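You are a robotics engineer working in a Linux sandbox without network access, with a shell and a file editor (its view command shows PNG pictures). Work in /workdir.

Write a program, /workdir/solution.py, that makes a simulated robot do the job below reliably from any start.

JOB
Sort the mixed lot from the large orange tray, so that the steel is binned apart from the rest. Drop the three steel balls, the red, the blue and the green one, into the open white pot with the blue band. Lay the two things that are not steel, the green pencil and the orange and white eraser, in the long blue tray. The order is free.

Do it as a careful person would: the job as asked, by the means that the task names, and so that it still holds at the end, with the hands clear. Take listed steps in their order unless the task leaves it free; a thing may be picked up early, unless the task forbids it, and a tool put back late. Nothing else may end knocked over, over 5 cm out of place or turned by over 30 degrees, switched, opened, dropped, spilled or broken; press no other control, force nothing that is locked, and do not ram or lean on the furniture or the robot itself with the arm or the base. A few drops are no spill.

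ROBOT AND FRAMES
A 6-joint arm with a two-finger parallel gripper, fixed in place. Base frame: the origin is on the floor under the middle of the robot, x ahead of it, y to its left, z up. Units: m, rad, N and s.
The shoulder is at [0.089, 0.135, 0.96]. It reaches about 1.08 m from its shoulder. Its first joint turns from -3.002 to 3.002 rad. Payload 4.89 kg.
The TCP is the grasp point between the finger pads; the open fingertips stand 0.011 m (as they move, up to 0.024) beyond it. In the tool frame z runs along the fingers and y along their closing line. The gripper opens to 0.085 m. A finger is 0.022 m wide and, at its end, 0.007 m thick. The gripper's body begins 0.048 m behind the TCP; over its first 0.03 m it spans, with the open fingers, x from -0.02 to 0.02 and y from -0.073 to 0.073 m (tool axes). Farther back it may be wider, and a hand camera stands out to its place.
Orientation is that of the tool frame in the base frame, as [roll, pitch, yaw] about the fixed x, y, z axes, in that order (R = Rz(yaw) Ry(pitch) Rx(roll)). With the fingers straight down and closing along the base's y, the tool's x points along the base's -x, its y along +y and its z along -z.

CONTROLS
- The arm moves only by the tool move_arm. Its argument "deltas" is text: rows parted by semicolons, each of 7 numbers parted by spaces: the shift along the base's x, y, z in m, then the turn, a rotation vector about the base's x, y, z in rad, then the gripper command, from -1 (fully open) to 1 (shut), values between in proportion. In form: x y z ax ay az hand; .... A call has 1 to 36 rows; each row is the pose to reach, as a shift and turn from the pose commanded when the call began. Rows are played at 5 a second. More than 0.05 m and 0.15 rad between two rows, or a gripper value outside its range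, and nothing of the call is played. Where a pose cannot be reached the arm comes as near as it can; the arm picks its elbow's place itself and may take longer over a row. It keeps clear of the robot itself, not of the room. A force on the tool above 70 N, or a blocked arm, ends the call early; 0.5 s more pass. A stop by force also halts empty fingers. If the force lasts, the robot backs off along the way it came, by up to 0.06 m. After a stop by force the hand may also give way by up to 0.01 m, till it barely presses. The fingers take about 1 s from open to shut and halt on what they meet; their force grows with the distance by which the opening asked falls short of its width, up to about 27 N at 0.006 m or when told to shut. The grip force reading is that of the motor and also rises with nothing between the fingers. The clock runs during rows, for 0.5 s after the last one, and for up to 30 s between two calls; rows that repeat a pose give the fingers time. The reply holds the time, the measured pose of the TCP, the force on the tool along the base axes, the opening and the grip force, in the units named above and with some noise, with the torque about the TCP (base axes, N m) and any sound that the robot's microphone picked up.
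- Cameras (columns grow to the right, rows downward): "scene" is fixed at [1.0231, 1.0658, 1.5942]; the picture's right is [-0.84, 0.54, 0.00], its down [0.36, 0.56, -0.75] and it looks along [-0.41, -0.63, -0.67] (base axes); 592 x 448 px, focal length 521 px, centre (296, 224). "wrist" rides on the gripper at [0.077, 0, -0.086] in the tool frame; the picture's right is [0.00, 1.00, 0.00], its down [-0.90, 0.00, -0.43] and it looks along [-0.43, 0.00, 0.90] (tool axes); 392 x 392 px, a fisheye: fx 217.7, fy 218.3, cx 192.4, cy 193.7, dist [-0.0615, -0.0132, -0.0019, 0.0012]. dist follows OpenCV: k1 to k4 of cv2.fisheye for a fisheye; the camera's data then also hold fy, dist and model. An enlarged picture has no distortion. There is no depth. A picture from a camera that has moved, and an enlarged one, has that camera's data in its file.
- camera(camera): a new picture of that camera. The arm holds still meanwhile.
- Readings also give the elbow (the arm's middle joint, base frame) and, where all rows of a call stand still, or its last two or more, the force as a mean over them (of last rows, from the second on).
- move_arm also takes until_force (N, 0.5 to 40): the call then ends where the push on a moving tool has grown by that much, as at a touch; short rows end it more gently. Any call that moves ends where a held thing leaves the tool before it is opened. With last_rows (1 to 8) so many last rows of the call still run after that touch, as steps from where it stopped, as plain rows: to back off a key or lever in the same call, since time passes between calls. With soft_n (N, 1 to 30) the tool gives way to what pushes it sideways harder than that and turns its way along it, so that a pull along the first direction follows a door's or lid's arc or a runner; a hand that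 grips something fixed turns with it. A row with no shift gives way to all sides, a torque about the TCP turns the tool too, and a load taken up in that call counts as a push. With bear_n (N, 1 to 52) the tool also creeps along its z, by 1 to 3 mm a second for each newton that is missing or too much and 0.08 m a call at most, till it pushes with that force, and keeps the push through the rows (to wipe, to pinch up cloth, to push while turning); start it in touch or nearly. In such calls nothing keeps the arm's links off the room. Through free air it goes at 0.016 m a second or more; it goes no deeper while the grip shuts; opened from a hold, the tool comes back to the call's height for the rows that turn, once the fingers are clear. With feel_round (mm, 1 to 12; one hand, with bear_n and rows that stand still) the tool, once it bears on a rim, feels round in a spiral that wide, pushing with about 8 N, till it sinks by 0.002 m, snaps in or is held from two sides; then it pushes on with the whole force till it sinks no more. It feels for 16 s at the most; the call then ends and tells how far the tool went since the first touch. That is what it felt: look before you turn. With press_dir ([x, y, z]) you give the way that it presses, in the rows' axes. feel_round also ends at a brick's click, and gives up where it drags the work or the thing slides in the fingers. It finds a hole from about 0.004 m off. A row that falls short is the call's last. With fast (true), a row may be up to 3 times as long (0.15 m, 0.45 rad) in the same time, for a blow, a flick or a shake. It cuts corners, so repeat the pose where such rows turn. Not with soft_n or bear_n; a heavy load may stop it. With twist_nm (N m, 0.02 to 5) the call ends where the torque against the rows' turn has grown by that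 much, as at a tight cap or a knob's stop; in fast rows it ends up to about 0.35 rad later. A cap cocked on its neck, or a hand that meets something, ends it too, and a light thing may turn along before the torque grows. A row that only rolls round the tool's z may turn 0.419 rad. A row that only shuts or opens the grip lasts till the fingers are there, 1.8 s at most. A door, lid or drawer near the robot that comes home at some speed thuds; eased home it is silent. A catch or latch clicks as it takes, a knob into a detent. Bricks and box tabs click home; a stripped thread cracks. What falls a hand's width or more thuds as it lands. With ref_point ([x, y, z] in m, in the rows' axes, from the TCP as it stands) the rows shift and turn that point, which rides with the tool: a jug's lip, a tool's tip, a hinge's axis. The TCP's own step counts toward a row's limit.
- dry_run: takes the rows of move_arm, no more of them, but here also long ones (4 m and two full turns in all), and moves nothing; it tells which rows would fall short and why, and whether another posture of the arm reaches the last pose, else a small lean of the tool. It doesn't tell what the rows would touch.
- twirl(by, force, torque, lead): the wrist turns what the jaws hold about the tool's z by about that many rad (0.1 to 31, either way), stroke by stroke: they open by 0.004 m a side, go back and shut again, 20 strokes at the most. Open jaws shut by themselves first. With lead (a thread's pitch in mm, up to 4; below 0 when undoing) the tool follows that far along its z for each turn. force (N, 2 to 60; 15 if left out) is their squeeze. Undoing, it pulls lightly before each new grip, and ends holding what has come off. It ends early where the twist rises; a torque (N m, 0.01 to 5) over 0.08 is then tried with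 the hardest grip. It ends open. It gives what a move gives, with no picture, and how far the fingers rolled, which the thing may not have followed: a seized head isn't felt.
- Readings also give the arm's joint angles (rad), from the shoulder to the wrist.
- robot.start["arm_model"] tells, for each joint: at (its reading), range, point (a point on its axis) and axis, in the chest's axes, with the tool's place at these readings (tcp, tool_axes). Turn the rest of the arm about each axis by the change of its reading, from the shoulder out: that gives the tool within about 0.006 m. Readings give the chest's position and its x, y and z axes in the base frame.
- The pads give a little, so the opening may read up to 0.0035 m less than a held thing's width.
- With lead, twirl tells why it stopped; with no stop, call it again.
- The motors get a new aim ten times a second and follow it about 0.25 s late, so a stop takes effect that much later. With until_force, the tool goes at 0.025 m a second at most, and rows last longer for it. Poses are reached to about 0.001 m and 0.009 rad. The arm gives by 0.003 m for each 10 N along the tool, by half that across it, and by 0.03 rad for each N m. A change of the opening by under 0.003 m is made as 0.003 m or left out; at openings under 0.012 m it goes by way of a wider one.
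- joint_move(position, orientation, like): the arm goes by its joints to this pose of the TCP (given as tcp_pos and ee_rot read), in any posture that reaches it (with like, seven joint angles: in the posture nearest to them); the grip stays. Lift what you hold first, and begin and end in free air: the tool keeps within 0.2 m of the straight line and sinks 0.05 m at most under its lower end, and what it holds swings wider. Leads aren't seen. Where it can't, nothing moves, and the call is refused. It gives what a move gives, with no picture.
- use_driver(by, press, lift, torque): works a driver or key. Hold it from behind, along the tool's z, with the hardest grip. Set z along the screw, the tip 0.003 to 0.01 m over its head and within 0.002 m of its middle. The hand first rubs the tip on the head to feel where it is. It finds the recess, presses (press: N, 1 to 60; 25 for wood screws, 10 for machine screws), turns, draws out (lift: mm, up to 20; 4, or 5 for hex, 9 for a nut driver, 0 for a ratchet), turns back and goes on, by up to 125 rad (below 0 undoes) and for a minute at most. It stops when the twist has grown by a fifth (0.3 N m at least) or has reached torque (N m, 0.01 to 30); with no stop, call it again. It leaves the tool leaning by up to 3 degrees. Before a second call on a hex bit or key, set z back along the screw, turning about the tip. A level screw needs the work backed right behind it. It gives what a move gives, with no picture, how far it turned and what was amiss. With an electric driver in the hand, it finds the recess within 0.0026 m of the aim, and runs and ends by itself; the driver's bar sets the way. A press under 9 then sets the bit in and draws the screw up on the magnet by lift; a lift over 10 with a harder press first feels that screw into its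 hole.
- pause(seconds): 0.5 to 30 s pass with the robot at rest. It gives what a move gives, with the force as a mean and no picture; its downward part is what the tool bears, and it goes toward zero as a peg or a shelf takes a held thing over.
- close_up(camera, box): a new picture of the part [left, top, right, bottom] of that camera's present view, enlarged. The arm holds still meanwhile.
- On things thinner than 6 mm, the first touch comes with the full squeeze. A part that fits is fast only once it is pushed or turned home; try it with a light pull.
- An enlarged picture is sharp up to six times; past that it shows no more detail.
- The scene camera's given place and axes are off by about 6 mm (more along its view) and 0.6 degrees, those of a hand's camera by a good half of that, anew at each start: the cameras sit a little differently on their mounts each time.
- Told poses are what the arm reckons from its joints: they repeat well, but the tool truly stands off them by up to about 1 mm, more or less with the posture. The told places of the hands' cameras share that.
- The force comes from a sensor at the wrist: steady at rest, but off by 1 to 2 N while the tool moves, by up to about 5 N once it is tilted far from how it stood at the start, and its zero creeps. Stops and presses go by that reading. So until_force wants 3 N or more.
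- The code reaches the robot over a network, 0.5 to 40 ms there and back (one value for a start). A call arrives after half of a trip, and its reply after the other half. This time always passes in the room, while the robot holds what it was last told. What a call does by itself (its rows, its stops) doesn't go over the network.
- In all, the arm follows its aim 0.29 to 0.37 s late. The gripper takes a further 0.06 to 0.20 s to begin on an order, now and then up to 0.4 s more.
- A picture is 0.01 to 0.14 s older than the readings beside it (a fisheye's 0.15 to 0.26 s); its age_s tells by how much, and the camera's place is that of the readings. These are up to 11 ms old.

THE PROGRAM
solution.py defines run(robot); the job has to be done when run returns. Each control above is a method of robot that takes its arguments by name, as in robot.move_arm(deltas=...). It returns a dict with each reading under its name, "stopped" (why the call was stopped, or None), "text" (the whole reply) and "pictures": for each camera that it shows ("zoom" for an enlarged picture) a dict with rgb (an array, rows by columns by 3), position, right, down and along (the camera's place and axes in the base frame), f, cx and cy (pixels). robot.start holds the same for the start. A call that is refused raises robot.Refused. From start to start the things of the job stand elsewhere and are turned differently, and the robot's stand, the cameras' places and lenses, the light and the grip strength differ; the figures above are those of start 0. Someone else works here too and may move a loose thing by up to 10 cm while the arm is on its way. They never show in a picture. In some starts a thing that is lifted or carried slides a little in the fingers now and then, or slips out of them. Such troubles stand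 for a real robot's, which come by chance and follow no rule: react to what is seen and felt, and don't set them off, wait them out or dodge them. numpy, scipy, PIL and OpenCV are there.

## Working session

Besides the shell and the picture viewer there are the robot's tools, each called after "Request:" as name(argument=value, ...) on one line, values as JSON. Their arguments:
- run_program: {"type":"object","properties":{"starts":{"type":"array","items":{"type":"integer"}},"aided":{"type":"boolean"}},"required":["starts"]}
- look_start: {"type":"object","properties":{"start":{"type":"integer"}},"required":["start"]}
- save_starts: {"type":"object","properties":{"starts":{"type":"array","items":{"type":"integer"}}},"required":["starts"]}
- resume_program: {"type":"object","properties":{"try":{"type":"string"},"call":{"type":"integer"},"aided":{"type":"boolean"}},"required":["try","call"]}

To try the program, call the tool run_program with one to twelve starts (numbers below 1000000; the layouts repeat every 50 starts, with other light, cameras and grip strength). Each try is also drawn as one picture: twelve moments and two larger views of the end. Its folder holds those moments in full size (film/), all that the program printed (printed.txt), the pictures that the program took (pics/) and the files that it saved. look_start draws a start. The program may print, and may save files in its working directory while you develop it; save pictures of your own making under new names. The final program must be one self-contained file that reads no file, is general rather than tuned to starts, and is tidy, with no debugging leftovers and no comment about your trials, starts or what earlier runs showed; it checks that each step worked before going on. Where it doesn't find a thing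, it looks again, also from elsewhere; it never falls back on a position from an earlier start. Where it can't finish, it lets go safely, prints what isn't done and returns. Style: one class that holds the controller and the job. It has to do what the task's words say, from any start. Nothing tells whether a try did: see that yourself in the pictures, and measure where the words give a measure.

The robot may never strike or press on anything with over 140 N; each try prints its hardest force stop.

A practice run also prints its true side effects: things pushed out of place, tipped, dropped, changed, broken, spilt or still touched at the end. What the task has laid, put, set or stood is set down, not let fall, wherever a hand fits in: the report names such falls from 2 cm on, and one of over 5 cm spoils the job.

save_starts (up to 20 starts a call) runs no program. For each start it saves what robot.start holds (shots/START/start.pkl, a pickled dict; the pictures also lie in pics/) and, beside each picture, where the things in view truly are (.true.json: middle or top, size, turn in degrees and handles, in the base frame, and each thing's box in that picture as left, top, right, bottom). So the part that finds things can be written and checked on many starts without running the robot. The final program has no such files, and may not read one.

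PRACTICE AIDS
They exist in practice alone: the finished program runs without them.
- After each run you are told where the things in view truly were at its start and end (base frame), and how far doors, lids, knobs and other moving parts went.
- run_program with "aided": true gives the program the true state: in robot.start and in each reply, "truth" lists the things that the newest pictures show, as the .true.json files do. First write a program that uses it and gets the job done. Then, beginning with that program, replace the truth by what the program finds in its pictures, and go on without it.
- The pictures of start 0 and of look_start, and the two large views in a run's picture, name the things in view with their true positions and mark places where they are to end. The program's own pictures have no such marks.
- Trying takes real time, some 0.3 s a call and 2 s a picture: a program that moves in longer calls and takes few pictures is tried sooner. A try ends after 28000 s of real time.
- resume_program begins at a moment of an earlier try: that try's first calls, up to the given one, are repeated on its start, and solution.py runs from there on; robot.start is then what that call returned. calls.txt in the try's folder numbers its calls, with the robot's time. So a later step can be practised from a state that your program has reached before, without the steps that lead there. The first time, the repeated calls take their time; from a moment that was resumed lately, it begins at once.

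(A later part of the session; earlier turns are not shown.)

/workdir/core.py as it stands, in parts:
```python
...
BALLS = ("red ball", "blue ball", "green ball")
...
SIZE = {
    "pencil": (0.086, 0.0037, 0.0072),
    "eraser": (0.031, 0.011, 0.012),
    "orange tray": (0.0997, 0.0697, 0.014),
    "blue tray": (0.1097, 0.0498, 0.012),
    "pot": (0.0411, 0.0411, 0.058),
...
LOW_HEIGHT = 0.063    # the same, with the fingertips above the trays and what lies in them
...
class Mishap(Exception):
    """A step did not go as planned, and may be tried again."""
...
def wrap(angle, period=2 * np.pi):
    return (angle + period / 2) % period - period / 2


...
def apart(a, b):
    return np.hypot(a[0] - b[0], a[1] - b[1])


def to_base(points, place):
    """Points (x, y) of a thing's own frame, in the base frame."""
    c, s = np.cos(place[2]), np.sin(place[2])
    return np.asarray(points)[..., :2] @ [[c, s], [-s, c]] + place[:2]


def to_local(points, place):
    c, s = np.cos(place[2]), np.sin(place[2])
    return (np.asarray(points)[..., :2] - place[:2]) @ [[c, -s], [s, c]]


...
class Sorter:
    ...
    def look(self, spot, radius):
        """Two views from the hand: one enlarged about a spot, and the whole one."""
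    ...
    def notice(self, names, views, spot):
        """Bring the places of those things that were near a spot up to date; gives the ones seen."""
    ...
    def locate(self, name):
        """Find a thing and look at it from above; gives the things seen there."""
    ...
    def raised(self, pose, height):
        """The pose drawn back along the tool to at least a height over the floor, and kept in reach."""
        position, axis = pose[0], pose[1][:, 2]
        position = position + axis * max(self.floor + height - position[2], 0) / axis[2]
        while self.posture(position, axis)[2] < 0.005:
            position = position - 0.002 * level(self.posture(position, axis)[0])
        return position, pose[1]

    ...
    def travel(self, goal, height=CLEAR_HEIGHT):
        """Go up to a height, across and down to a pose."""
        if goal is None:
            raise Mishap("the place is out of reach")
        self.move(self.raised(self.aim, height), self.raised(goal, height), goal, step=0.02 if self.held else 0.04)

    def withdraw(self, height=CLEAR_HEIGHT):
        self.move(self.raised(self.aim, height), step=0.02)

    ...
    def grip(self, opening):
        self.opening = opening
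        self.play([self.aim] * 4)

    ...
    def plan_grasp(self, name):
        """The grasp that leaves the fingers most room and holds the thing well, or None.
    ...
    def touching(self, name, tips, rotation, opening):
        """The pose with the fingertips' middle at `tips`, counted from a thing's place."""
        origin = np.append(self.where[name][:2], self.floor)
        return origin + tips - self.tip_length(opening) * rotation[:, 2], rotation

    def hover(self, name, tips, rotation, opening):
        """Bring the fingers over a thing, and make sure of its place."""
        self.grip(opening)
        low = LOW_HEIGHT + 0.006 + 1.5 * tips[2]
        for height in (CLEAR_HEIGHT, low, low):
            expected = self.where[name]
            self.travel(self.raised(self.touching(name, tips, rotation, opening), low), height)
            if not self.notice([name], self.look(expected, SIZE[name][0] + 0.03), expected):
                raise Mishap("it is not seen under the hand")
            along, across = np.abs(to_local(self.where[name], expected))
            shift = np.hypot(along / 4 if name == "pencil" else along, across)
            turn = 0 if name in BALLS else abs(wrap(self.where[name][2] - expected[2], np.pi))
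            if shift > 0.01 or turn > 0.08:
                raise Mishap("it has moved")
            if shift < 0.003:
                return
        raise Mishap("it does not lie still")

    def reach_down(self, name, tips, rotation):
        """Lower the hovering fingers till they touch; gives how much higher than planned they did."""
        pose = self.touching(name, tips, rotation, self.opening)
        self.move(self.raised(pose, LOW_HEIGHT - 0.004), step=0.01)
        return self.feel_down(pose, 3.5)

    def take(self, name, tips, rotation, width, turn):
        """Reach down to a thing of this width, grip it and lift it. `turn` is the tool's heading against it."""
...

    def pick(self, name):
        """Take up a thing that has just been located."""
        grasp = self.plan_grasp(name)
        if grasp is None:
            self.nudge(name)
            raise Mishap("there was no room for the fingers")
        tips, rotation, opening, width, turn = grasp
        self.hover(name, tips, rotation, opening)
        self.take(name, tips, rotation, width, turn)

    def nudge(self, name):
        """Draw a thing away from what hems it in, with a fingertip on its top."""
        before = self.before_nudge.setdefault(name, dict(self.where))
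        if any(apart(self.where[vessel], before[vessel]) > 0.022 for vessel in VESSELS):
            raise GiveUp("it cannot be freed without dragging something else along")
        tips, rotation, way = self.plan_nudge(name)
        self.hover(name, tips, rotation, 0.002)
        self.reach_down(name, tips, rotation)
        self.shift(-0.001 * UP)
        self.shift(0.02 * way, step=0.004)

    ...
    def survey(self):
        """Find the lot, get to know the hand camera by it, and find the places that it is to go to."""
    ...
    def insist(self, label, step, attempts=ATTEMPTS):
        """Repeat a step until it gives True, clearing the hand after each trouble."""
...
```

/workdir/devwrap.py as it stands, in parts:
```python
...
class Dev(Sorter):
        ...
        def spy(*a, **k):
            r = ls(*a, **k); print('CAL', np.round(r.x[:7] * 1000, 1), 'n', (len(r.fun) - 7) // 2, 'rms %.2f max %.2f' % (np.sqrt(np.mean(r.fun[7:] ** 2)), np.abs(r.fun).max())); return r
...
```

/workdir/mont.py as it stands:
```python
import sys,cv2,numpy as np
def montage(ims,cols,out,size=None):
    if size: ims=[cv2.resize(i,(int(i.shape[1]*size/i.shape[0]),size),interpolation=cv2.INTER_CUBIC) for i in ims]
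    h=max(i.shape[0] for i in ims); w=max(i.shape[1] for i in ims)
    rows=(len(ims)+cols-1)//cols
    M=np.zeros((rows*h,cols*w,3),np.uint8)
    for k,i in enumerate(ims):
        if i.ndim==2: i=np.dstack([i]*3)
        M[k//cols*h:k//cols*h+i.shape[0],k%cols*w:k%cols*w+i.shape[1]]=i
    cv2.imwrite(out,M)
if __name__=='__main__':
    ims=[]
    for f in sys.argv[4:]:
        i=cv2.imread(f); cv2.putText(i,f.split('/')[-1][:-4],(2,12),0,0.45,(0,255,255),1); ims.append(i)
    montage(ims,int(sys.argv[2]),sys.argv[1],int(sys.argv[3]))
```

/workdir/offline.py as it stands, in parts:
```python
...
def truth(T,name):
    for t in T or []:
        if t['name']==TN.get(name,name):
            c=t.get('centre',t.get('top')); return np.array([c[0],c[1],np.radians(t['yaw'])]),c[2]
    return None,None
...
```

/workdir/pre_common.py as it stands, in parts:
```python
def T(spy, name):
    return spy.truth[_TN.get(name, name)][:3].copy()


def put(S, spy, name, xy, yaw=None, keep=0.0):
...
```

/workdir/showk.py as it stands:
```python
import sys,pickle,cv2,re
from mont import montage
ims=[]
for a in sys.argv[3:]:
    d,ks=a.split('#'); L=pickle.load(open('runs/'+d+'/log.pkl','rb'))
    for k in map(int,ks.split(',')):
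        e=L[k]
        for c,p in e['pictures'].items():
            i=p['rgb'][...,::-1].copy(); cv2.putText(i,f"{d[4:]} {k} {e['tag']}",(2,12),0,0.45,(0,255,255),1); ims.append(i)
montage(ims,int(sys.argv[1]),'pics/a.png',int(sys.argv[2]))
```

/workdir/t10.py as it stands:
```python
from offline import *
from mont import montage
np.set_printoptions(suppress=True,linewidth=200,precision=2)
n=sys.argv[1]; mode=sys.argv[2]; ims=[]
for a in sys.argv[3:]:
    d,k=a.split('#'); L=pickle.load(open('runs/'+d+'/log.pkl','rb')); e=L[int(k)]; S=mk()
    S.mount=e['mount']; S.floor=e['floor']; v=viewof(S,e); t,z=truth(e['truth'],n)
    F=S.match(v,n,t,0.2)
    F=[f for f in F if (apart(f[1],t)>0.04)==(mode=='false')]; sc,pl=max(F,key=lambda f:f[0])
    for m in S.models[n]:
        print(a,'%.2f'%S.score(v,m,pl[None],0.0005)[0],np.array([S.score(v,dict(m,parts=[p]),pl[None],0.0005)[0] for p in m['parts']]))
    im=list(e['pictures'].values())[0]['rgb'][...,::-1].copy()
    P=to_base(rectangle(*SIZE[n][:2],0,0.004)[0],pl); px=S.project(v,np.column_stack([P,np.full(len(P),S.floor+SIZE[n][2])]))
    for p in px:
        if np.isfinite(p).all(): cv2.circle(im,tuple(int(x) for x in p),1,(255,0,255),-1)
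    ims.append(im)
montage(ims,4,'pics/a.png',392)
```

```bash
cd /workdir; python3 - <<'E'
s=open('core.py').read()
old=s[s.index('    def hover(self'):s.index('    def reach_down(self')]
new='''    def hover(self, name, tips, rotation, opening):
        """Bring the fingers over a thing and look; True where it lies just as it was expected."""
        expected = self.where[name]
        self.withdraw()
        self.grip(opening)
        self.travel(self.raised(self.touching(name, tips, rotation, opening), LOW_HEIGHT + 0.006 + 1.5 * tips[2]))
        if not self.notice([name], self.look(expected, SIZE[name][0] + 0.03), expected):
            raise Mishap("it is not seen under the hand")
        shift = apart(self.where[name], expected)
        turn = 0 if name in BALLS else abs(wrap(self.where[name][2] - expected[2], np.pi))
        if shift > 0.008 + SIZE[name][0] / 4 or turn > 0.2:
            raise Mishap("it has moved")
        return shift < 0.003 and turn < 0.04

'''
s=s.replace(old,new)
old=s[s.index('    def pick(self'):s.index('    def nudge(self')]
new='''    def pick(self, name):
        """Take up a thing that has just been located."""
        for _ in range(4):
            grasp = self.plan_grasp(name)
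            if grasp is None:
                self.nudge(name)
                raise Mishap("there was no room for the fingers")
            tips, rotation, opening, width, turn = grasp
            if self.hover(name, tips, rotation, opening):
                self.take(name, tips, rotation, width, turn)
                return
        raise Mishap("it does not lie still")

'''
s=s.replace(old,new)
open('core.py','w').write(s)
E
grep -B1 "PRINT WRONG" runs/020*/dev.txt runs/019*/dev.txt runs/018*/dev.txt | grep -v WRONG | cut -c1-120; grep -c PRINT runs/020*/dev.txt
```

```text
runs/020_start112/dev.txt-  [228.7] #67 PRINT False true tilt 0
--
runs/020_start150/dev.txt-  [236.4] #71 PRINT False true tilt 0
--
runs/020_start20/dev.txt-  [407.5] #113 PRINT False true tilt 0
runs/020_start105/dev.txt:4
runs/020_start110/dev.txt:4
runs/020_start111/dev.txt:5
runs/020_start112/dev.txt:6
runs/020_start119/dev.txt:4
runs/020_start122/dev.txt:4
runs/020_start128/dev.txt:4
runs/020_start150/dev.txt:6
runs/020_start157/dev.txt:4
runs/020_start165/dev.txt:4
runs/020_start179/dev.txt:5
runs/020_start20/dev.txt:6
```

```bash
cd /workdir; python3 showk.py 3 392 '020_start112#67,71' '020_start150#71,75' '020_start20#113,117'; cat t8.py
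```

```text
from offline import *
np.set_printoptions(suppress=True,linewidth=200,precision=2)
rows=pickle.load(open('/tmp/er.pkl','rb')); S=mk()
out=[]
for d,k,tilt,sc,v,pl,fl in rows:
    S.floor=fl
    ys=np.arange(-7,8)*0.001; xs=np.linspace(-0.022,0.002,24)
    P=to_base(np.dstack(np.meshgrid(xs,ys)),pl); P=np.dstack([P,np.full(P.shape[:2],fl+0.012)])
    prof=S.sample(v,'tone',P)[...,:2].mean(axis=(1,2))
    ridge=(np.minimum(prof[:-10],prof[10:])-prof[5:-5]).max()
    m=S.models['eraser'][0]; parts=[]
    for p in m['parts']:
        mm=dict(m,parts=[p]); parts.append(S.score(v,mm,pl[None],0.0005)[0])
    edge=S.refine(v,S.models['eraser'][1],pl)[0]
    out.append((ridge,d[5:],k,tilt,sc,edge,np.array(parts)))
out.sort(key=lambda r:r[0])
for r in out[:14]+out[-2:]: print('%.3f'%r[0],r[1:4],'%.2f %.2f'%r[4:6],r[6])
print()
out.sort(key=lambda r:r[4])
for r in out[:10]: print('%.3f'%r[0],r[1:4],'%.2f %.2f'%r[4:6],r[6])
for d,k,tilt,sc,v,pl,fl in rows:
    if sc<0.8:
        S.floor=fl; P=to_base(S.models['eraser'][0]['parts'][2][2],pl); P=np.column_stack([P,np.full(len(P),fl+0.006)])
        print(d,k); print((np.exp(S.sample(v,'tone',P[None])[0])-10).round().astype(int).T)
```

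View /workdir/pics/a.png

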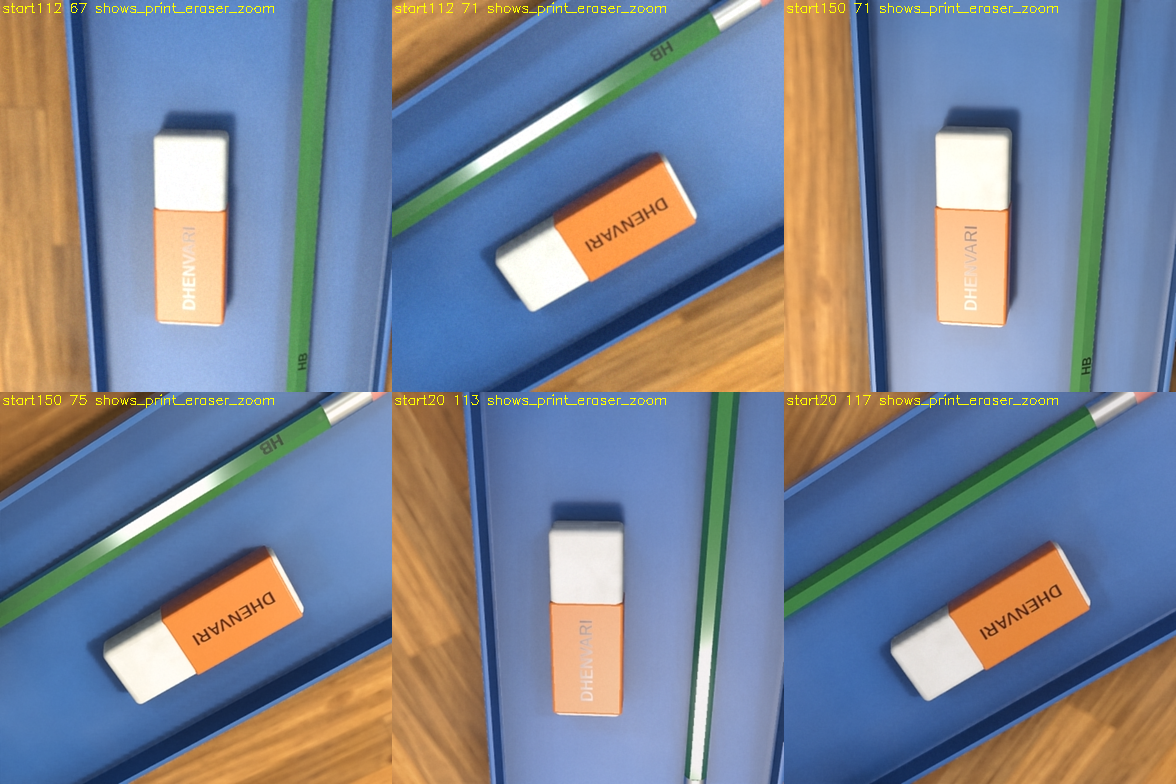

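```bash
cd /workdir; cat pre_common.py; echo ------; cat pre2.py; echo -----; cat pre13.py; (time python3 t9.py 'eraser,green ball,blue ball,red ball,pot,blue tray' 'runs/020*') 2>&1 | cut -c1-260
```

```text
def T(spy, name):
    return spy.truth[_TN.get(name, name)][:3].copy()


def put(S, spy, name, xy, yaw=None, keep=0.0):
    S.locate(name); S.pick(name)
    yaw = S.under_hand()[2] if yaw is None else yaw
    poses = [S.leaned(np.append(xy, S.floor + keep), S.downward(yaw + S.held['turn'] + f), S.held['offset'], back=0.04) for f in (0, np.pi)]
    pose = min([p for p in poses if p], key=lambda p: abs(S.roll(*p) - S.roll(*S.aim)))
    S.travel(S.raised(pose, LOW_HEIGHT)); S.feel_down(pose, 4) if not keep else S.move(pose, step=0.005)
    S.shift(0.001 * UP); S.let_go(); S.withdraw()


def push(S, spy, a, b, heading, step=0.003, h=0.002):
    """shut fingertips from a to b; heading = tool x"""
    poses = [S.leaned(np.append(a, S.floor + h), S.downward(heading + f), (0, 0, 0.0243), back=0.04) for f in (0, np.pi)]
    pose = min([p for p in poses if p], key=lambda p: abs(S.roll(*p) - S.roll(*S.aim)))
    S.grip(0.002); S.travel(S.raised(pose, LOW_HEIGHT)); S.move(pose, step=0.005, until_force=4)
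    S.shift(np.append(np.subtract(b, a), 0), step=step); S.withdraw()


def show(S, spy, names):
    S.locate('orange tray'); t = T(spy, 'orange tray')
    for n in names: print('STAGED', n, np.round(to_local(T(spy, n), t) * 1000, 1), np.round(np.degrees(T(spy, n)[2] - t[2])), np.round(spy.truth[n][3], 3))


def finish(S):
    S.survey = lambda: True
    S.work()
------


def prestep(S, spy):
    S.survey()
    for name, step, part in (('red ball', 0.02, 0.35), ('blue ball', 0.01, 0.5)):
        S.locate(name); S.pick(name)
        goal = S.raised(S.plan_drop(), CLEAR_HEIGHT); S.withdraw()
        a = S.aim; n = int(np.linalg.norm(goal[0] - a[0]) / step); rows = []
        for k in range(1, min(n, 36) + 1):
            rows.append(' '.join('%.4f' % v for v in (*((goal[0] - a[0]) * k / n * 0.8), 0, 0, 0, 1 if k < part * n else 0.3)))
        S.reading = spy.move_arm(deltas=';'.join(rows)); S.aim = S.pose(); S.opening = 0.03
        S.where[name] = S.under_hand(); S.held = None
        print('LETGO from', a[0], 'to', goal[0], 'speed', step * 5 * 0.8)
        for k in range(6):
            spy.camera(camera='scene'); spy.camera(camera='wrist'); print('BALL', spy.clock, spy.truth[name]); S.reading = spy.pause(seconds=0.5)
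    for n in BALLS: print(n, S.sort(n))
-----


def pre_a(S, spy):
    S.survey()
    t = T(spy, 'orange tray'); t[2] = -np.pi / 4; B = lambda x, y: to_base(np.array([x, y]), t)
    ix, iy = 0.0975, 0.0675
    # pencil against the near wall
    push(S, spy, B(0, -0.02), B(0, -iy + 0.0072 + 0.012), t[2] + np.pi / 2)
    # eraser into the far-left corner
    push(S, spy, B(-0.05, -0.005), B(-0.05, iy - 0.022 - 0.0115), t[2] + np.pi / 2)
    push(S, spy, B(0.0, iy - 0.016), B(-ix + 0.062 + 0.0115, iy - 0.016), t[2])
    # red ball into the far-right corner
    p = to_local(T(spy, 'red ball'), t); d = unit(np.array([ix, iy]) - 0.00635 - p)
    push(S, spy, B(*(p - 0.022 * d)), B(*(np.array([ix, iy]) - 0.00635 - 0.021 * d)), t[2] + np.arctan2(d[1], d[0]) + np.pi / 2, step=0.005)
    show(S, spy, LOT)
    finish(S)


def pre_b(S, spy):
    S.survey()
    t = T(spy, 'orange tray'); t[2] = -np.pi / 4; B = lambda x, y: to_base(np.array([x, y]), t)
    pot = T(spy, 'pot'); d = unit(t[:2] - pot[:2]); a = np.arctan2(d[1], d[0])
    # red ball against the pot
    put(S, spy, 'red ball', pot[:2] + d * 0.066, yaw=a)
    push(S, spy, pot[:2] + d * 0.09, pot[:2] + d * (0.0411 + 0.0127 + 0.0115), a, step=0.002)
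    print('STAGED gap to pot', apart(T(spy, 'red ball'), T(spy, 'pot')) - 0.0411 - 0.00635)
    # blue ball against the outer wall of the orange tray
    put(S, spy, 'blue ball', B(0.0997 + 0.022, -0.03), yaw=t[2])
    push(S, spy, B(0.0997 + 0.045, -0.03), B(0.0997 + 0.0127 + 0.0115, -0.03), t[2], step=0.002)
    # green ball against the eraser
    push(S, spy, B(0.04, 0.025), B(-0.019 + 0.0127 + 0.0115, 0.025), t[2], step=0.002)
    # pencil across the blue tray's long wall at a shallow angle
    b = T(spy, 'blue tray'); side = np.sign(to_local(S.root, b)[1])
    put(S, spy, 'pencil', to_base(np.array([0.0, side * 0.045]), b), yaw=b[2] + 0.2, keep=0.016)
    show(S, spy, LOT)
    finish(S)


def prestep(S, spy):
    (pre_a if spy.start['tcp_pos'][0] > 0.4 else pre_b)(S, spy)
('blue ball', 'loca') 49 med 0.89 err med 1.0 max 1.8
  low [('0.86', '020_start105#53'), ('0.86', '020_start105#51'), ('0.87', '020_start105#45'), ('0.87', '020_start112#79'), ('0.87', '020_start128#39'), ('0.87', '020_start112#47')]
  false [('0.69', '020_start20#85'), ('0.66', '020_start128#39'), ('0.64', '020_start110#43'), ('0.63', '020_start105#45')]
('blue ball', 'pick') 12 med 0.91 err med 0.9 max 1.4
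  low [('0.89', '020_start111#41'), ('0.90', '020_start179#41'), ('0.90', '020_start150#43'), ('0.90', '020_start165#41'), ('0.90', '020_start110#45'), ('0.90', '020_start122#43')]
  false [('0.00', '020_start105#47'), ('0.00', '020_start110#45'), ('0.00', '020_start111#41'), ('0.00', '020_start112#41')]
('blue tray', 'loca') 15 med 0.87 err med 0.8 max 2.3
  low [('0.84', '020_start105#25'), ('0.84', '020_start105#23'), ('0.86', '020_start128#21'), ('0.86', '020_start111#21'), ('0.86', '020_start20#23'), ('0.86', '020_start20#25')]
  false [('0.69', '020_start20#23'), ('0.66', '020_start110#25'), ('0.65', '020_start150#23'), ('0.64', '020_start119#21')]
('eraser', 'loca') 43 med 0.94 err med 1.0 max 2.2
  low [('0.90', '020_start105#63'), ('0.91', '020_start128#59'), ('0.92', '020_start20#111'), ('0.92', '020_start165#59'), ('0.92', '020_start112#57'), ('0.92', '020_start119#57')]
  false [('0.79', '020_start122#69'), ('0.77', '020_start111#57'), ('0.75', '020_start105#63'), ('0.75', '020_start112#69')]
('eraser', 'pick') 12 med 0.92 err med 0.8 max 2.5
  low [('0.91', '020_start128#63'), ('0.92', '020_start105#67'), ('0.92', '020_start110#67'), ('0.92', '020_start119#61'), ('0.92', '020_start122#65'), ('0.92', '020_start112#61')]
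  false [('0.81', '020_start122#65'), ('0.70', '020_start165#63'), ('0.69', '020_start112#61'), ('0.67', '020_start20#107')]
('green ball', 'loca') 42 med 0.88 err med 1.1 max 2.1
  low [('0.85', '020_start112#77'), ('0.85', '020_start105#61'), ('0.86', '020_start105#79'), ('0.87', '020_start112#55'), ('0.87', '020_start122#77'), ('0.87', '020_start122#59')]
  false [('0.63', '020_start119#49'), ('0.00', '020_start105#55'), ('0.00', '020_start105#61'), ('0.00', '020_start105#79')]
('green ball', 'pick') 12 med 0.96 err med 0.6 max 1.3
  low [('0.95', '020_start105#57'), ('0.96', '020_start112#51'), ('0.96', '020_start128#51'), ('0.96', '020_start111#51'), ('0.96', '020_start122#53'), ('0.96', '020_start179#51')]
  false [('0.00', '020_start105#57'), ('0.00', '020_start110#55'), ('0.00', '020_start111#51'), ('0.00', '020_start112#51')]
('pot', 'drop') 36 med 0.89 err med 0.7 max 1.3
  low [('0.83', '020_start128#43'), ('0.84', '020_start128#53'), ('0.84', '020_start128#35'), ('0.86', '020_start112#35'), ('0.87', '020_start112#43'), ('0.87', '020_start179#53')]
  false [('0.42', '020_start112#53'), ('0.40', '020_start112#35'), ('0.36', '020_start122#55'), ('0.36', '020_start122#45')]
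('pot', 'loca') 15 med 0.89 err med 0.6 max 1.3
  low [('0.84', '020_start128#19'), ('0.87', '020_start179#19'), ('0.88', '020_start20#21'), ('0.88', '020_start112#19'), ('0.88', '020_start111#19'), ('0.89', '020_start105#19')]
  false [('0.48', '020_start179#19'), ('0.41', '020_start157#19'), ('0.41', '020_start128#19'), ('0.39', '020_start110#23')]
('red ball', 'loca') 37 med 0.91 err med 0.7 max 1.7
  low [('0.86', '020_start105#43'), ('0.88', '020_start128#37'), ('0.88', '020_start105#83'), ('0.88', '020_start128#79'), ('0.89', '020_start110#41'), ('0.89', '020_start122#39')]
  false [('0.00', '020_start105#37'), ('0.00', '020_start105#43'), ('0.00', '020_start105#83'), ('0.00', '020_start110#35')]
('red ball', 'pick') 12 med 0.97 err med 0.8 max 1.4
  low [('0.96', '020_start105#39'), ('0.96', '020_start128#33'), ('0.97', '020_start119#33'), ('0.97', '020_start165#33'), ('0.97', '020_start112#33'), ('0.97', '020_start122#35')]
  false [('0.00', '020_start105#39'), ('0.00', '020_start110#37'), ('0.00', '020_start111#33'), ('0.00', '020_start112#33')]

real	1m18.781s
user	1m14.505s
sys	0m4.238s
```

```bash
cd /workdir; python3 t10.py eraser false '020_start122#65' '020_start122#69' '020_start111#57' '020_start105#63'; mkdir -p /tmp/v3 && cp core_v3.py /tmp/v3/core.py && cp offline.py t9.py /tmp/v3/ && python3 /tmp/v3/t9.py eraser 'runs/020*' | cut -c1-200
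```

```text
020_start122#65 0.81 [1.01 0.99 1.01 0.43]
020_start122#65 0.50 [0.76 0.84 0.96 0.1 ]
020_start122#69 0.52 [0.41 0.51 0.87 0.4 ]
020_start122#69 0.79 [0.99 0.98 0.89 0.44]
020_start111#57 0.62 [0.27 1.01 1.01 0.52]
020_start111#57 0.77 [0.6  1.01 1.01 0.57]
020_start105#63 0.53 [0.28 1.01 0.94 0.29]
020_start105#63 0.75 [0.74 1.01 1.01 0.42]
('eraser', 'loca') 43 med 0.94 err med 1.0 max 2.2
  low [('0.90', '020_start105#63'), ('0.91', '020_start128#59'), ('0.92', '020_start20#111'), ('0.92', '020_start165#59'), ('0.92', '020_start112#57'), ('0.92', '020_start119#57')]
  false [('0.79', '020_start122#69'), ('0.77', '020_start111#57'), ('0.75', '020_start105#63'), ('0.75', '020_start112#69')]
('eraser', 'pick') 12 med 0.92 err med 0.8 max 2.5
  low [('0.91', '020_start128#63'), ('0.92', '020_start105#67'), ('0.92', '020_start110#67'), ('0.92', '020_start119#61'), ('0.92', '020_start122#65'), ('0.92', '020_start112#61')]
  false [('0.81', '020_start122#65'), ('0.70', '020_start165#63'), ('0.69', '020_start112#61'), ('0.67', '020_start20#107')]
```

View /workdir/pics/a.png

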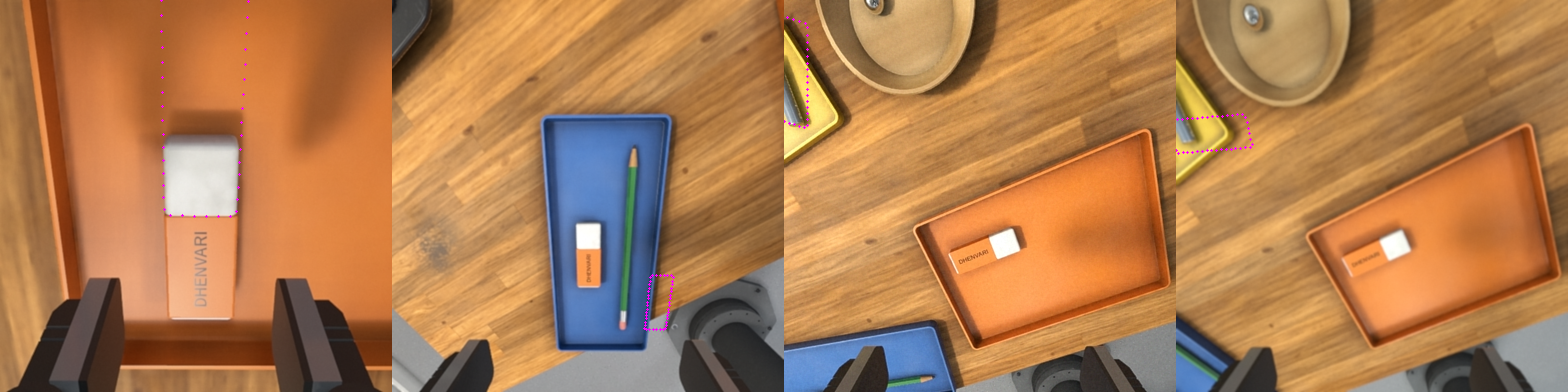

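```bash
cd /workdir; cat > pre5.py <<'E'


def prestep(S, spy):
    S.survey()
    b = T(spy, 'blue tray'); side = np.sign(to_local(S.root, b)[1]); o = T(spy, 'orange tray')
    end = np.sign(to_local(o, b)[0])
    k = int(abs(spy.start['tcp_pos'][0] * 1e4) + abs(spy.start['tcp_pos'][1] * 1e4)) % 5
    x, y, a = [(end * 0.1, 0, 0.1), (end * 0.125, 0.01, -0.2), (0, 0, np.pi / 2 - 0.2), (0.02, side * 0.06, 1.1), (0, side * 0.04, 0.45)][k]
    put(S, spy, 'pencil', to_base(np.array([x, y]), b), yaw=b[2] + a, keep=0.016)
    S.locate('pencil')
    print('STAGED', k, np.round(to_local(T(spy, 'pencil'), b) * 1000), np.round(spy.truth['pencil'][3], 3))
    print('RESULT', S.insist('pencil', partial(S.sort, 'pencil')))
    print('ENDED', np.round(to_local(T(spy, 'pencil'), T(spy, 'blue tray')) * 1000), np.round(spy.truth['pencil'][3], 3))
E
cat core.py devwrap.py pre_common.py pre5.py > solution.py
```

```text
(no output)
```

Request:
run_program(starts=[1,2,3,5,6,7,8,10], aided=true)

```text
start 1: the program ran to its end; ended at 349 s after 157 calls; force stops 0; side effects: pencil on the floor; pencil was dropped, not set down; pencil was let fall 80 cm into its place; picture: runs/021_start1/film.png
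truly, at the start (base frame, m): ball pot middle [0.782, 0.376, 0.83], turned 51.0 degrees; eraser middle [0.636, 0.608, 0.808], turned -45.0 degrees; blue rail tray top [0.337, 0.797, 0.802], turned 111.0 degrees; pencil middle [0.626, 0.527, 0.806], turned -45.0 degrees; blue rail tray middle [0.337, 0.797, 0.807], turned 111.0 degrees
truly, at the end (base frame, m): ball pot middle [0.782, 0.376, 0.83], turned 51.0 degrees; eraser middle [0.636, 0.608, 0.808], turned -45.0 degrees; blue rail tray top [0.337, 0.797, 0.802], turned 111.0 degrees; pencil middle [0.294, 0.562, 0.004], turned 79.0 degrees
truly, parts that move: bench scale tare button slides from 0 (shut) to 2 (open) mm: -0 at the start, -0 to -0 on the way, -0 at the end; yellow release key slides from 0 (shut) to 5 (open) mm: -0 at the start, -0 to -0 on the way, -0 at the end; green lever turns from 0 (shut) to 360 (open) degrees: -0 at the start, -0 to -0 on the way, -0 at the end; test key slides from 0 (shut) to 3 (open) mm: -0 at the start, -0 to -0 on the way, -0 at the end
Traceback (most recent call last):
<run_path>.GiveUp: the pencil is nowhere to be seen
END 349.4 cpu 31

start 2: the program ran to its end; ended at 144 s after 90 calls; force stops 0; side effects: none; picture: runs/021_start2/film.png
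truly, at the start (base frame, m): ball pot middle [0.942, 0.351, 0.83], turned 41.0 degrees; eraser middle [0.672, 0.643, 0.808], turned -45.0 degrees; blue rail tray top [0.457, 0.783, 0.802], turned 166.0 degrees; pencil middle [0.661, 0.562, 0.806], turned -45.0 degrees
truly, at the end (base frame, m): red ball middle [0.76, 0.569, 0.808], turned -45.0 degrees; blue ball middle [0.728, 0.544, 0.808], turned -45.0 degrees; green ball middle [0.718, 0.598, 0.808], turned -45.0 degrees; eraser middle [0.672, 0.644, 0.808], turned -45.0 degrees; blue rail tray top [0.458, 0.783, 0.802], turned 166.0 degrees; pencil middle [0.449, 0.763, 0.806], turned -14.0 degrees; blue rail tray middle [0.458, 0.783, 0.807], turned 166.0 degrees; bench scale tare button middle [0.595, 0.959, 0.819], slid to -0.0 (shut 0.0, open 0.002); orange battery middle [0.674, 0.848, 0.807], turned -41.0 degrees; orange battery middle [0.696, 0.87, 0.807], turned -53.0 degrees; yellow battery tray middle [0.704, 0.845, 0.805], turned -39.0 degrees; grey battery middle [0.725, 0.827, 0.807], turned 33.0 degrees; orange block tray middle [0.689, 0.59, 0.808], turned -45.0 degrees; bench scale middle [0.608, 1.061, 0.809], turned -40.0 degrees; wooden ball dish middle [0.803, 0.76, 0.811], turned -45.0 degrees; battery tester middle [0.811, 0.907, 0.808], turned -37.0 degrees
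truly, parts that move: yellow release key slides from 0 (shut) to 5 (open) mm: -0 at the start, -0 to -0 on the way, -0 at the end; green lever turns from 0 (shut) to 360 (open) degrees: -0 at the start, -0 to -0 on the way, -0 at the end; bench scale tare button slides from 0 (shut) to 2 (open) mm: -0 at the start, -0 to -0 on the way, -0 at the end; test key slides from 0 (shut) to 3 (open) mm: -0 at the start, -0 to -0 on the way, -0 at the end
STAGED 0 [-102.    2.] 0.816
pencil: stopped in row 7: the held thing left the tool; the commanded pose is now the measured one
RESULT True
ENDED [ 4. 22.] 0.806
END 144.4 cpu 24

start 3: the program ran to its end; ended at 131 s after 87 calls; force stops 0; side effects: none; picture: runs/021_start3/film.png
truly, at the start (base frame, m): red ball middle [0.725, 0.605, 0.808], turned -45.0 degrees; ball pot middle [0.945, 0.51, 0.83], turned 41.0 degrees; blue ball middle [0.693, 0.58, 0.808], turned -45.0 degrees; green ball middle [0.682, 0.633, 0.808], turned -45.0 degrees; eraser middle [0.636, 0.679, 0.808], turned -45.0 degrees; blue rail tray top [0.35, 0.885, 0.802], turned -11.0 degrees; pencil middle [0.626, 0.598, 0.806], turned -45.0 degrees
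truly, at the end (base frame, m): red ball middle [0.725, 0.605, 0.808], turned -45.0 degrees; ball pot middle [0.894, 0.512, 0.83], turned 45.0 degrees; blue ball middle [0.693, 0.58, 0.808], turned -45.0 degrees; green ball middle [0.682, 0.633, 0.808], turned -45.0 degrees; eraser middle [0.637, 0.679, 0.808], turned -45.0 degrees; blue rail tray top [0.35, 0.885, 0.802], turned -11.0 degrees; pencil middle [0.344, 0.864, 0.806], turned 169.0 degrees; blue rail tray middle [0.35, 0.885, 0.807], turned -11.0 degrees; bench scale tare button middle [0.56, 0.995, 0.819], slid to -0.0 (shut 0.0, open 0.002); orange battery middle [0.639, 0.884, 0.807], turned -41.0 degrees; orange battery middle [0.661, 0.906, 0.807], turned -53.0 degrees; yellow battery tray middle [0.668, 0.88, 0.805], turned -39.0 degrees; bench scale middle [0.573, 1.096, 0.809], turned -40.0 degrees; grey battery middle [0.69, 0.863, 0.807], turned 33.0 degrees; orange block tray middle [0.654, 0.626, 0.808], turned -45.0 degrees; silver ball middle [0.764, 0.812, 0.811], turned -45.0 degrees
truly, parts that move: yellow release key slides from 0 (shut) to 5 (open) mm: -0 at the start, -0 to -0 on the way, -0 at the end; green lever turns from 0 (shut) to 360 (open) degrees: -0 at the start, -0 to -0 on the way, -0 at the end; bench scale tare button slides from 0 (shut) to 2 (open) mm: -0 at the start, -0 to -0 on the way, -0 at the end
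STAGED 2 [ 0. -2.] 0.817
RESULT True
ENDED [ -2. -22.] 0.806
END 131.4 cpu 19

start 5: the program ran to its end; ended at 75 s after 55 calls; force stops 0; side effects: none; picture: runs/021_start5/film.png
truly, at the start (base frame, m): red ball middle [0.76, 0.569, 0.808], turned -45.0 degrees; ball pot middle [0.789, 0.441, 0.83], turned 162.0 degrees; blue ball middle [0.728, 0.544, 0.808], turned -45.0 degrees; green ball middle [0.718, 0.598, 0.808], turned -45.0 degrees; eraser middle [0.672, 0.643, 0.808], turned -45.0 degrees; blue rail tray top [0.461, 0.806, 0.802], turned 60.0 degrees; pencil middle [0.661, 0.562, 0.806], turned -45.0 degrees
truly, at the end (base frame, m): red ball middle [0.76, 0.569, 0.808], turned -45.0 degrees; ball pot middle [0.789, 0.441, 0.83], turned 162.0 degrees; blue ball middle [0.728, 0.545, 0.808], turned -45.0 degrees; green ball middle [0.718, 0.598, 0.808], turned -45.0 degrees; eraser middle [0.672, 0.644, 0.808], turned -45.0 degrees; blue rail tray top [0.461, 0.806, 0.802], turned 60.0 degrees; pencil middle [0.66, 0.561, 0.806], turned -45.0 degrees; orange block tray middle [0.689, 0.59, 0.808], turned -45.0 degrees; wooden ball dish middle [0.803, 0.76, 0.811], turned -45.0 degrees; silver ball middle [0.799, 0.776, 0.811], turned -45.0 degrees; grey battery middle [0.725, 0.827, 0.807], turned 33.0 degrees; orange battery middle [0.674, 0.848, 0.807], turned -41.0 degrees; yellow battery tray middle [0.704, 0.845, 0.805], turned -39.0 degrees; blue rail tray middle [0.461, 0.806, 0.807], turned 60.0 degrees; orange battery middle [0.696, 0.87, 0.807], turned -53.0 degrees; start tile middle [0.969, 0.658, 0.825], turned -45.0 degrees
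truly, parts that move: bench scale tare button slides from 0 (shut) to 2 (open) mm: -0 at the start, -0 to -0 on the way, -0 at the end; yellow release key slides from 0 (shut) to 5 (open) mm: -0 at the start, -0 to -0 on the way, -0 at the end; green lever turns from 0 (shut) to 360 (open) degrees: -0 at the start, -0 to -0 on the way, -0 at the end; test key slides from 0 (shut) to 3 (open) mm: -0 at the start, -0 to -0 on the way, -0 at the end
Traceback (most recent call last):
<run_path>.Mishap: stopped in row 6: the held thing left the tool; the commanded pose is now the measured one
END 75.0 cpu 16

start 6: the program ran to its end; ended at 125 s after 87 calls; force stops 0; side effects: none; picture: runs/021_start6/film.png
truly, at the start (base frame, m): red ball middle [0.725, 0.463, 0.808], turned -45.0 degrees; ball pot middle [0.887, 0.237, 0.83], turned 101.0 degrees; blue ball middle [0.693, 0.439, 0.808], turned -45.0 degrees; green ball middle [0.682, 0.492, 0.808], turned -45.0 degrees; eraser middle [0.636, 0.538, 0.808], turned -45.0 degrees; blue rail tray top [0.383, 0.738, 0.802], turned 149.0 degrees; pencil middle [0.626, 0.456, 0.806], turned -45.0 degrees
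truly, at the end (base frame, m): red ball middle [0.725, 0.463, 0.808], turned -45.0 degrees; ball pot middle [0.887, 0.237, 0.83], turned 101.0 degrees; blue ball middle [0.693, 0.439, 0.808], turned -45.0 degrees; green ball middle [0.682, 0.492, 0.808], turned -45.0 degrees; eraser middle [0.636, 0.538, 0.808], turned -45.0 degrees; blue rail tray top [0.383, 0.738, 0.802], turned 149.0 degrees; pencil middle [0.371, 0.724, 0.806], turned -33.0 degrees; blue rail tray middle [0.383, 0.738, 0.807], turned 149.0 degrees; bench scale tare button middle [0.559, 0.854, 0.819], slid to -0.0 (shut 0.0, open 0.002); orange battery middle [0.638, 0.742, 0.807], turned -41.0 degrees; orange battery middle [0.66, 0.765, 0.807], turned -53.0 degrees; yellow battery tray middle [0.668, 0.739, 0.805], turned -39.0 degrees; bench scale middle [0.572, 0.955, 0.809], turned -40.0 degrees; grey battery middle [0.69, 0.722, 0.807], turned 33.0 degrees; orange block tray middle [0.654, 0.485, 0.808], turned -45.0 degrees; silver ball middle [0.763, 0.671, 0.811], turned -45.0 degrees
truly, parts that move: yellow release key slides from 0 (shut) to 5 (open) mm: -0 at the start, -0 to -0 on the way, -0 at the end; green lever turns from 0 (shut) to 360 (open) degrees: -0 at the start, -0 to -0 on the way, -0 at the end; bench scale tare button slides from 0 (shut) to 2 (open) mm: -0 at the start, -0 to -0 on the way, -0 at the end
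STAGED 1 [-127.   13.] 0.815
RESULT True
ENDED [ 3. 18.] 0.806
END 124.5 cpu 20

start 7: the program ran to its end; ended at 133 s after 85 calls; force stops 0; side effects: none; picture: runs/021_start7/film.png
truly, at the start (base frame, m): red ball middle [0.689, 0.569, 0.808], turned -45.0 degrees; ball pot middle [0.816, 0.317, 0.83], turned 78.0 degrees; eraser middle [0.601, 0.643, 0.808], turned -45.0 degrees; blue rail tray top [0.289, 0.849, 0.802], turned 167.0 degrees; pencil middle [0.59, 0.562, 0.806], turned -45.0 degrees
truly, at the end (base frame, m): red ball middle [0.689, 0.569, 0.808], turned -45.0 degrees; ball pot middle [0.816, 0.317, 0.83], turned 78.0 degrees; eraser middle [0.601, 0.643, 0.808], turned -45.0 degrees; blue rail tray top [0.289, 0.849, 0.802], turned 167.0 degrees; pencil middle [0.285, 0.829, 0.806], turned -13.0 degrees; blue rail tray middle [0.289, 0.849, 0.807], turned 167.0 degrees; bench scale tare button middle [0.524, 0.959, 0.819], slid to -0.0 (shut 0.0, open 0.002); orange battery middle [0.603, 0.848, 0.807], turned -41.0 degrees; orange battery middle [0.625, 0.87, 0.807], turned -53.0 degrees; bench scale middle [0.537, 1.061, 0.809], turned -40.0 degrees; yellow battery tray middle [0.633, 0.845, 0.805], turned -39.0 degrees; grey battery middle [0.655, 0.827, 0.807], turned 33.0 degrees; orange block tray middle [0.619, 0.59, 0.808], turned -45.0 degrees
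truly, parts that move: yellow release key slides from 0 (shut) to 5 (open) mm: -0 at the start, -0 to -0 on the way, -0 at the end; test key slides from 0 (shut) to 3 (open) mm: -0 at the start, -0 to -0 on the way, -0 at the end; green lever turns from 0 (shut) to 360 (open) degrees: -0 at the start, -0 to -0 on the way, -0 at the end; bench scale tare button slides from 0 (shut) to 2 (open) mm: -0 at the start, -0 to -0 on the way, -0 at the end
STAGED 0 [-98.   2.] 0.816
RESULT True
ENDED [-1. 20.] 0.806
END 133.3 cpu 20

start 8: the program ran to its end; ended at 132 s after 87 calls; force stops 0; side effects: none; picture: runs/021_start8/film.png
truly, at the start (base frame, m): ball pot middle [0.932, 0.403, 0.83], turned 109.0 degrees; eraser middle [0.636, 0.608, 0.808], turned -45.0 degrees; blue rail tray top [0.407, 0.836, 0.802], turned 168.0 degrees; pencil middle [0.626, 0.527, 0.806], turned -45.0 degrees
truly, at the end (base frame, m): ball pot middle [0.932, 0.403, 0.83], turned 109.0 degrees; eraser middle [0.636, 0.608, 0.808], turned -45.0 degrees; blue rail tray top [0.407, 0.836, 0.802], turned 168.0 degrees; pencil middle [0.403, 0.817, 0.806], turned 168.0 degrees; blue rail tray middle [0.407, 0.836, 0.807], turned 168.0 degrees; orange battery middle [0.639, 0.813, 0.807], turned -41.0 degrees; orange battery middle [0.661, 0.835, 0.807], turned -53.0 degrees; yellow battery tray middle [0.668, 0.81, 0.805], turned -39.0 degrees; bench scale middle [0.573, 1.025, 0.809], turned -40.0 degrees; grey battery middle [0.69, 0.792, 0.807], turned 33.0 degrees; orange block tray middle [0.654, 0.555, 0.808], turned -45.0 degrees; wooden ball dish middle [0.767, 0.725, 0.811], turned -45.0 degrees; battery tester middle [0.776, 0.871, 0.808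], turned -37.0 degrees; test key middle [0.785, 0.852, 0.818], slid to -0.0 (shut 0.0, open 0.003); red tray for flat batteries middle [0.76, 1.029, 0.805], turned -54.0 degrees
truly, parts that move: yellow release key slides from 0 (shut) to 5 (open) mm: -0 at the start, -0 to -0 on the way, -0 at the end; test key slides from 0 (shut) to 3 (open) mm: -0 at the start, -0 to -0 on the way, -0 at the end; green lever turns from 0 (shut) to 360 (open) degrees: -0 at the start, -0 to -0 on the way, -0 at the end; teal release key slides from 0 (shut) to 5 (open) mm: -0 at the start, -0 to -0 on the way, -0 at the end; bench scale tare button slides from 0 (shut) to 2 (open) mm: -0 at the start, -0 to -0 on the way, -0 at the end; tester bay contact spring slides from 0 (shut) to 2 (open) mm: -0 at the start, -0 to -0 on the way, -0 at the end
STAGED 2 [3. 1.] 0.817
RESULT True
ENDED [-0. 19.] 0.806
END 132.0 cpu 19

start 10: the program ran to its end; ended at 66 s after 46 calls; force stops 0; side effects: none; picture: runs/021_start10/film.png
truly, at the start (base frame, m): red ball middle [0.689, 0.499, 0.808], turned -45.0 degrees; ball pot middle [0.732, 0.34, 0.83], turned -20.0 degrees; blue ball middle [0.657, 0.474, 0.808], turned -45.0 degrees; green ball middle [0.647, 0.527, 0.808], turned -45.0 degrees; eraser middle [0.601, 0.573, 0.808], turned -45.0 degrees; blue rail tray top [0.337, 0.759, 0.802], turned -20.0 degrees; pencil middle [0.59, 0.492, 0.806], turned -45.0 degrees; orange block tray middle [0.619, 0.52, 0.808], turned -45.0 degrees
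truly, at the end (base frame, m): red ball middle [0.689, 0.499, 0.808], turned -45.0 degrees; ball pot middle [0.732, 0.34, 0.83], turned -20.0 degrees; blue ball middle [0.657, 0.474, 0.808], turned -45.0 degrees; green ball middle [0.647, 0.527, 0.808], turned -45.0 degrees; eraser middle [0.601, 0.573, 0.808], turned -45.0 degrees; blue rail tray top [0.337, 0.759, 0.802], turned -20.0 degrees; pencil middle [0.549, 0.516, 0.814], turned -32.0 degrees; orange block tray middle [0.619, 0.52, 0.808], turned -45.0 degrees; orange battery middle [0.603, 0.778, 0.807], turned -41.0 degrees; grey battery middle [0.654, 0.757, 0.807], turned 33.0 degrees; yellow battery tray middle [0.633, 0.775, 0.805], turned -39.0 degrees; wooden ball dish middle [0.732, 0.69, 0.811], turned -45.0 degrees; silver ball middle [0.728, 0.706, 0.811], turned -45.0 degrees; orange battery middle [0.625, 0.8, 0.807], turned -53.0 degrees; blue rail tray middle [0.337, 0.759, 0.807], turned -20.0 degrees; bench scale tare button middle [0.524, 0.889, 0.819], slid to -0.0 (shut 0.0, open 0.002)
truly, parts that move: yellow release key slides from 0 (shut) to 5 (open) mm: -0 at the start, -0 to -0 on the way, -0 at the end; green lever turns from 0 (shut) to 360 (open) degrees: -0 at the start, -0 to -0 on the way, -0 at the end; bench scale tare button slides from 0 (shut) to 2 (open) mm: -0 at the start, -0 to -0 on the way, -0 at the end; test key slides from 0 (shut) to 3 (open) mm: -0 at the start, -0 to -0 on the way, -0 at the end
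Traceback (most recent call last):
<run_path>.Mishap: stopped in row 9: the held thing left the tool; the commanded pose is now the measured one
END 65.7 cpu 11
```

```bash
cd /workdir; grep -vE "find (red|blue|green) ball|find eraser" runs/021_start1/dev.txt | cut -c1-170 | sed -n 8,30p; grep -h -B3 -A2 "left the tool" runs/021_start{2,5,10}/dev.txt | cut -c1-170 | grep -E "STOP|shut|TRUE"
```

```text
  [46.1] #25 locate_blue tray_zoom: find blue tray ['0.85/0.65'] [0.339 0.798 1.944] err 0.2 -1.8 0.4
  [50.4] #27 locate_pencil_zoom: find pencil ['0.92/0.62'] [0.625 0.527 5.497] err -0.6 -0.2 -0.0
  [50.4] #27 locate_pencil_zoom: find orange tray ['0.87/0.59'] [0.654 0.555 2.356] err -0.2 -0.1 0.0
GRASP pencil [[0.0, 0.0, 0.0], [0.0, 0.0, -1.0], 0.0174, 0.0074, 0.0] t 0.1
  [59.3] #29 pick_pencil_zoom: find pencil ['0.94'] [0.624 0.528 5.497] err -1.5 -0.7 -0.0
  [66.0] touch h=-0.2 z=0.8260 aimerr [0.5 0.2 0.2] xyerr [ 0.4 -0.3] F [-0.1, -0.2, 0.9] lean 0.00
  [69.4] shut 0.0077 F [-0.2, -0.1, 0.1]
  [79.5] let go pencil w 0.0068 at [0.373 0.676 0.844] lean 0.00 F [0.0, 0.1, 0.3]
   [81.2] TRUE pencil [ 0.373  0.676 -1.414  0.821] -> [0.294 0.562 0.004] 79.0 tilt 90
  [86.0] #31 locate_pencil_zoom: find pencil ['0.41/0.43', '0.18'] None 
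  [92.8] #33 locate_pencil_zoom: find pencil ['0.42/0.40', '0.17'] None 
  [103.9] #35 locate_pencil_zoom: find pencil ['', ''] None 
  [112.3] #37 locate_pencil_zoom: find pencil ['0.55/0.50', '0.53/0.49'] None 
  [120.6] #39 locate_pencil_zoom: find pencil ['0.42/0.40', ''] None 
  [132.1] #41 locate_pencil_zoom: find pencil ['', ''] None 
  [140.7] #43 locate_pencil_zoom: find pencil ['0.53/0.52', '0.43/0.42'] None 
  [149.2] #45 locate_pencil_zoom: find pencil ['0.41/0.38', '0.36/0.36'] None 
  [161.8] #47 locate_pencil_zoom: find pencil ['0.65/0.64', '0.47/0.24'] None 
  [171.2] #49 locate_pencil_zoom: find pencil ['0.57/0.33', ''] None 
  [181.1] #51 locate_pencil_zoom: find pencil ['0.68/0.64', '0.53/0.52'] None 
  [197.6] #53 locate_pencil_zoom: find pencil ['', ''] None 
  [207.4] #55 locate_pencil_zoom: find pencil ['0.36/0.35', ''] None 
  [224.5] #57 locate_pencil_zoom: find pencil ['0.62/0.62', '0.65/0.61'] None 
  [121.2] shut 0.0073 F [0.1, -0.3, -0.1]
   [129.7] STOP stopped in row 7: the held thing left the tool; the commanded pose is now the measured one [0.437, 0.7664, 0.8344] 0.0 d in row 7: the held thing left the
  [72.1] shut 0.0072 F [0.4, 0.3, -0.2]
   [75.0] STOP stopped in row 6: the held thing left the tool; the commanded pose is now the measured one [0.6345, 0.5954, 0.912] 0.0  stopped in row 6: the held thing le
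  [62.2] shut 0.0077 F [-0.1, -0.6, -0.4]
   [65.7] STOP stopped in row 9: the held thing left the tool; the commanded pose is now the measured one [0.5125, 0.5551, 0.9096] 0.0 , 1.0]] stopped in row 9: the held 
```

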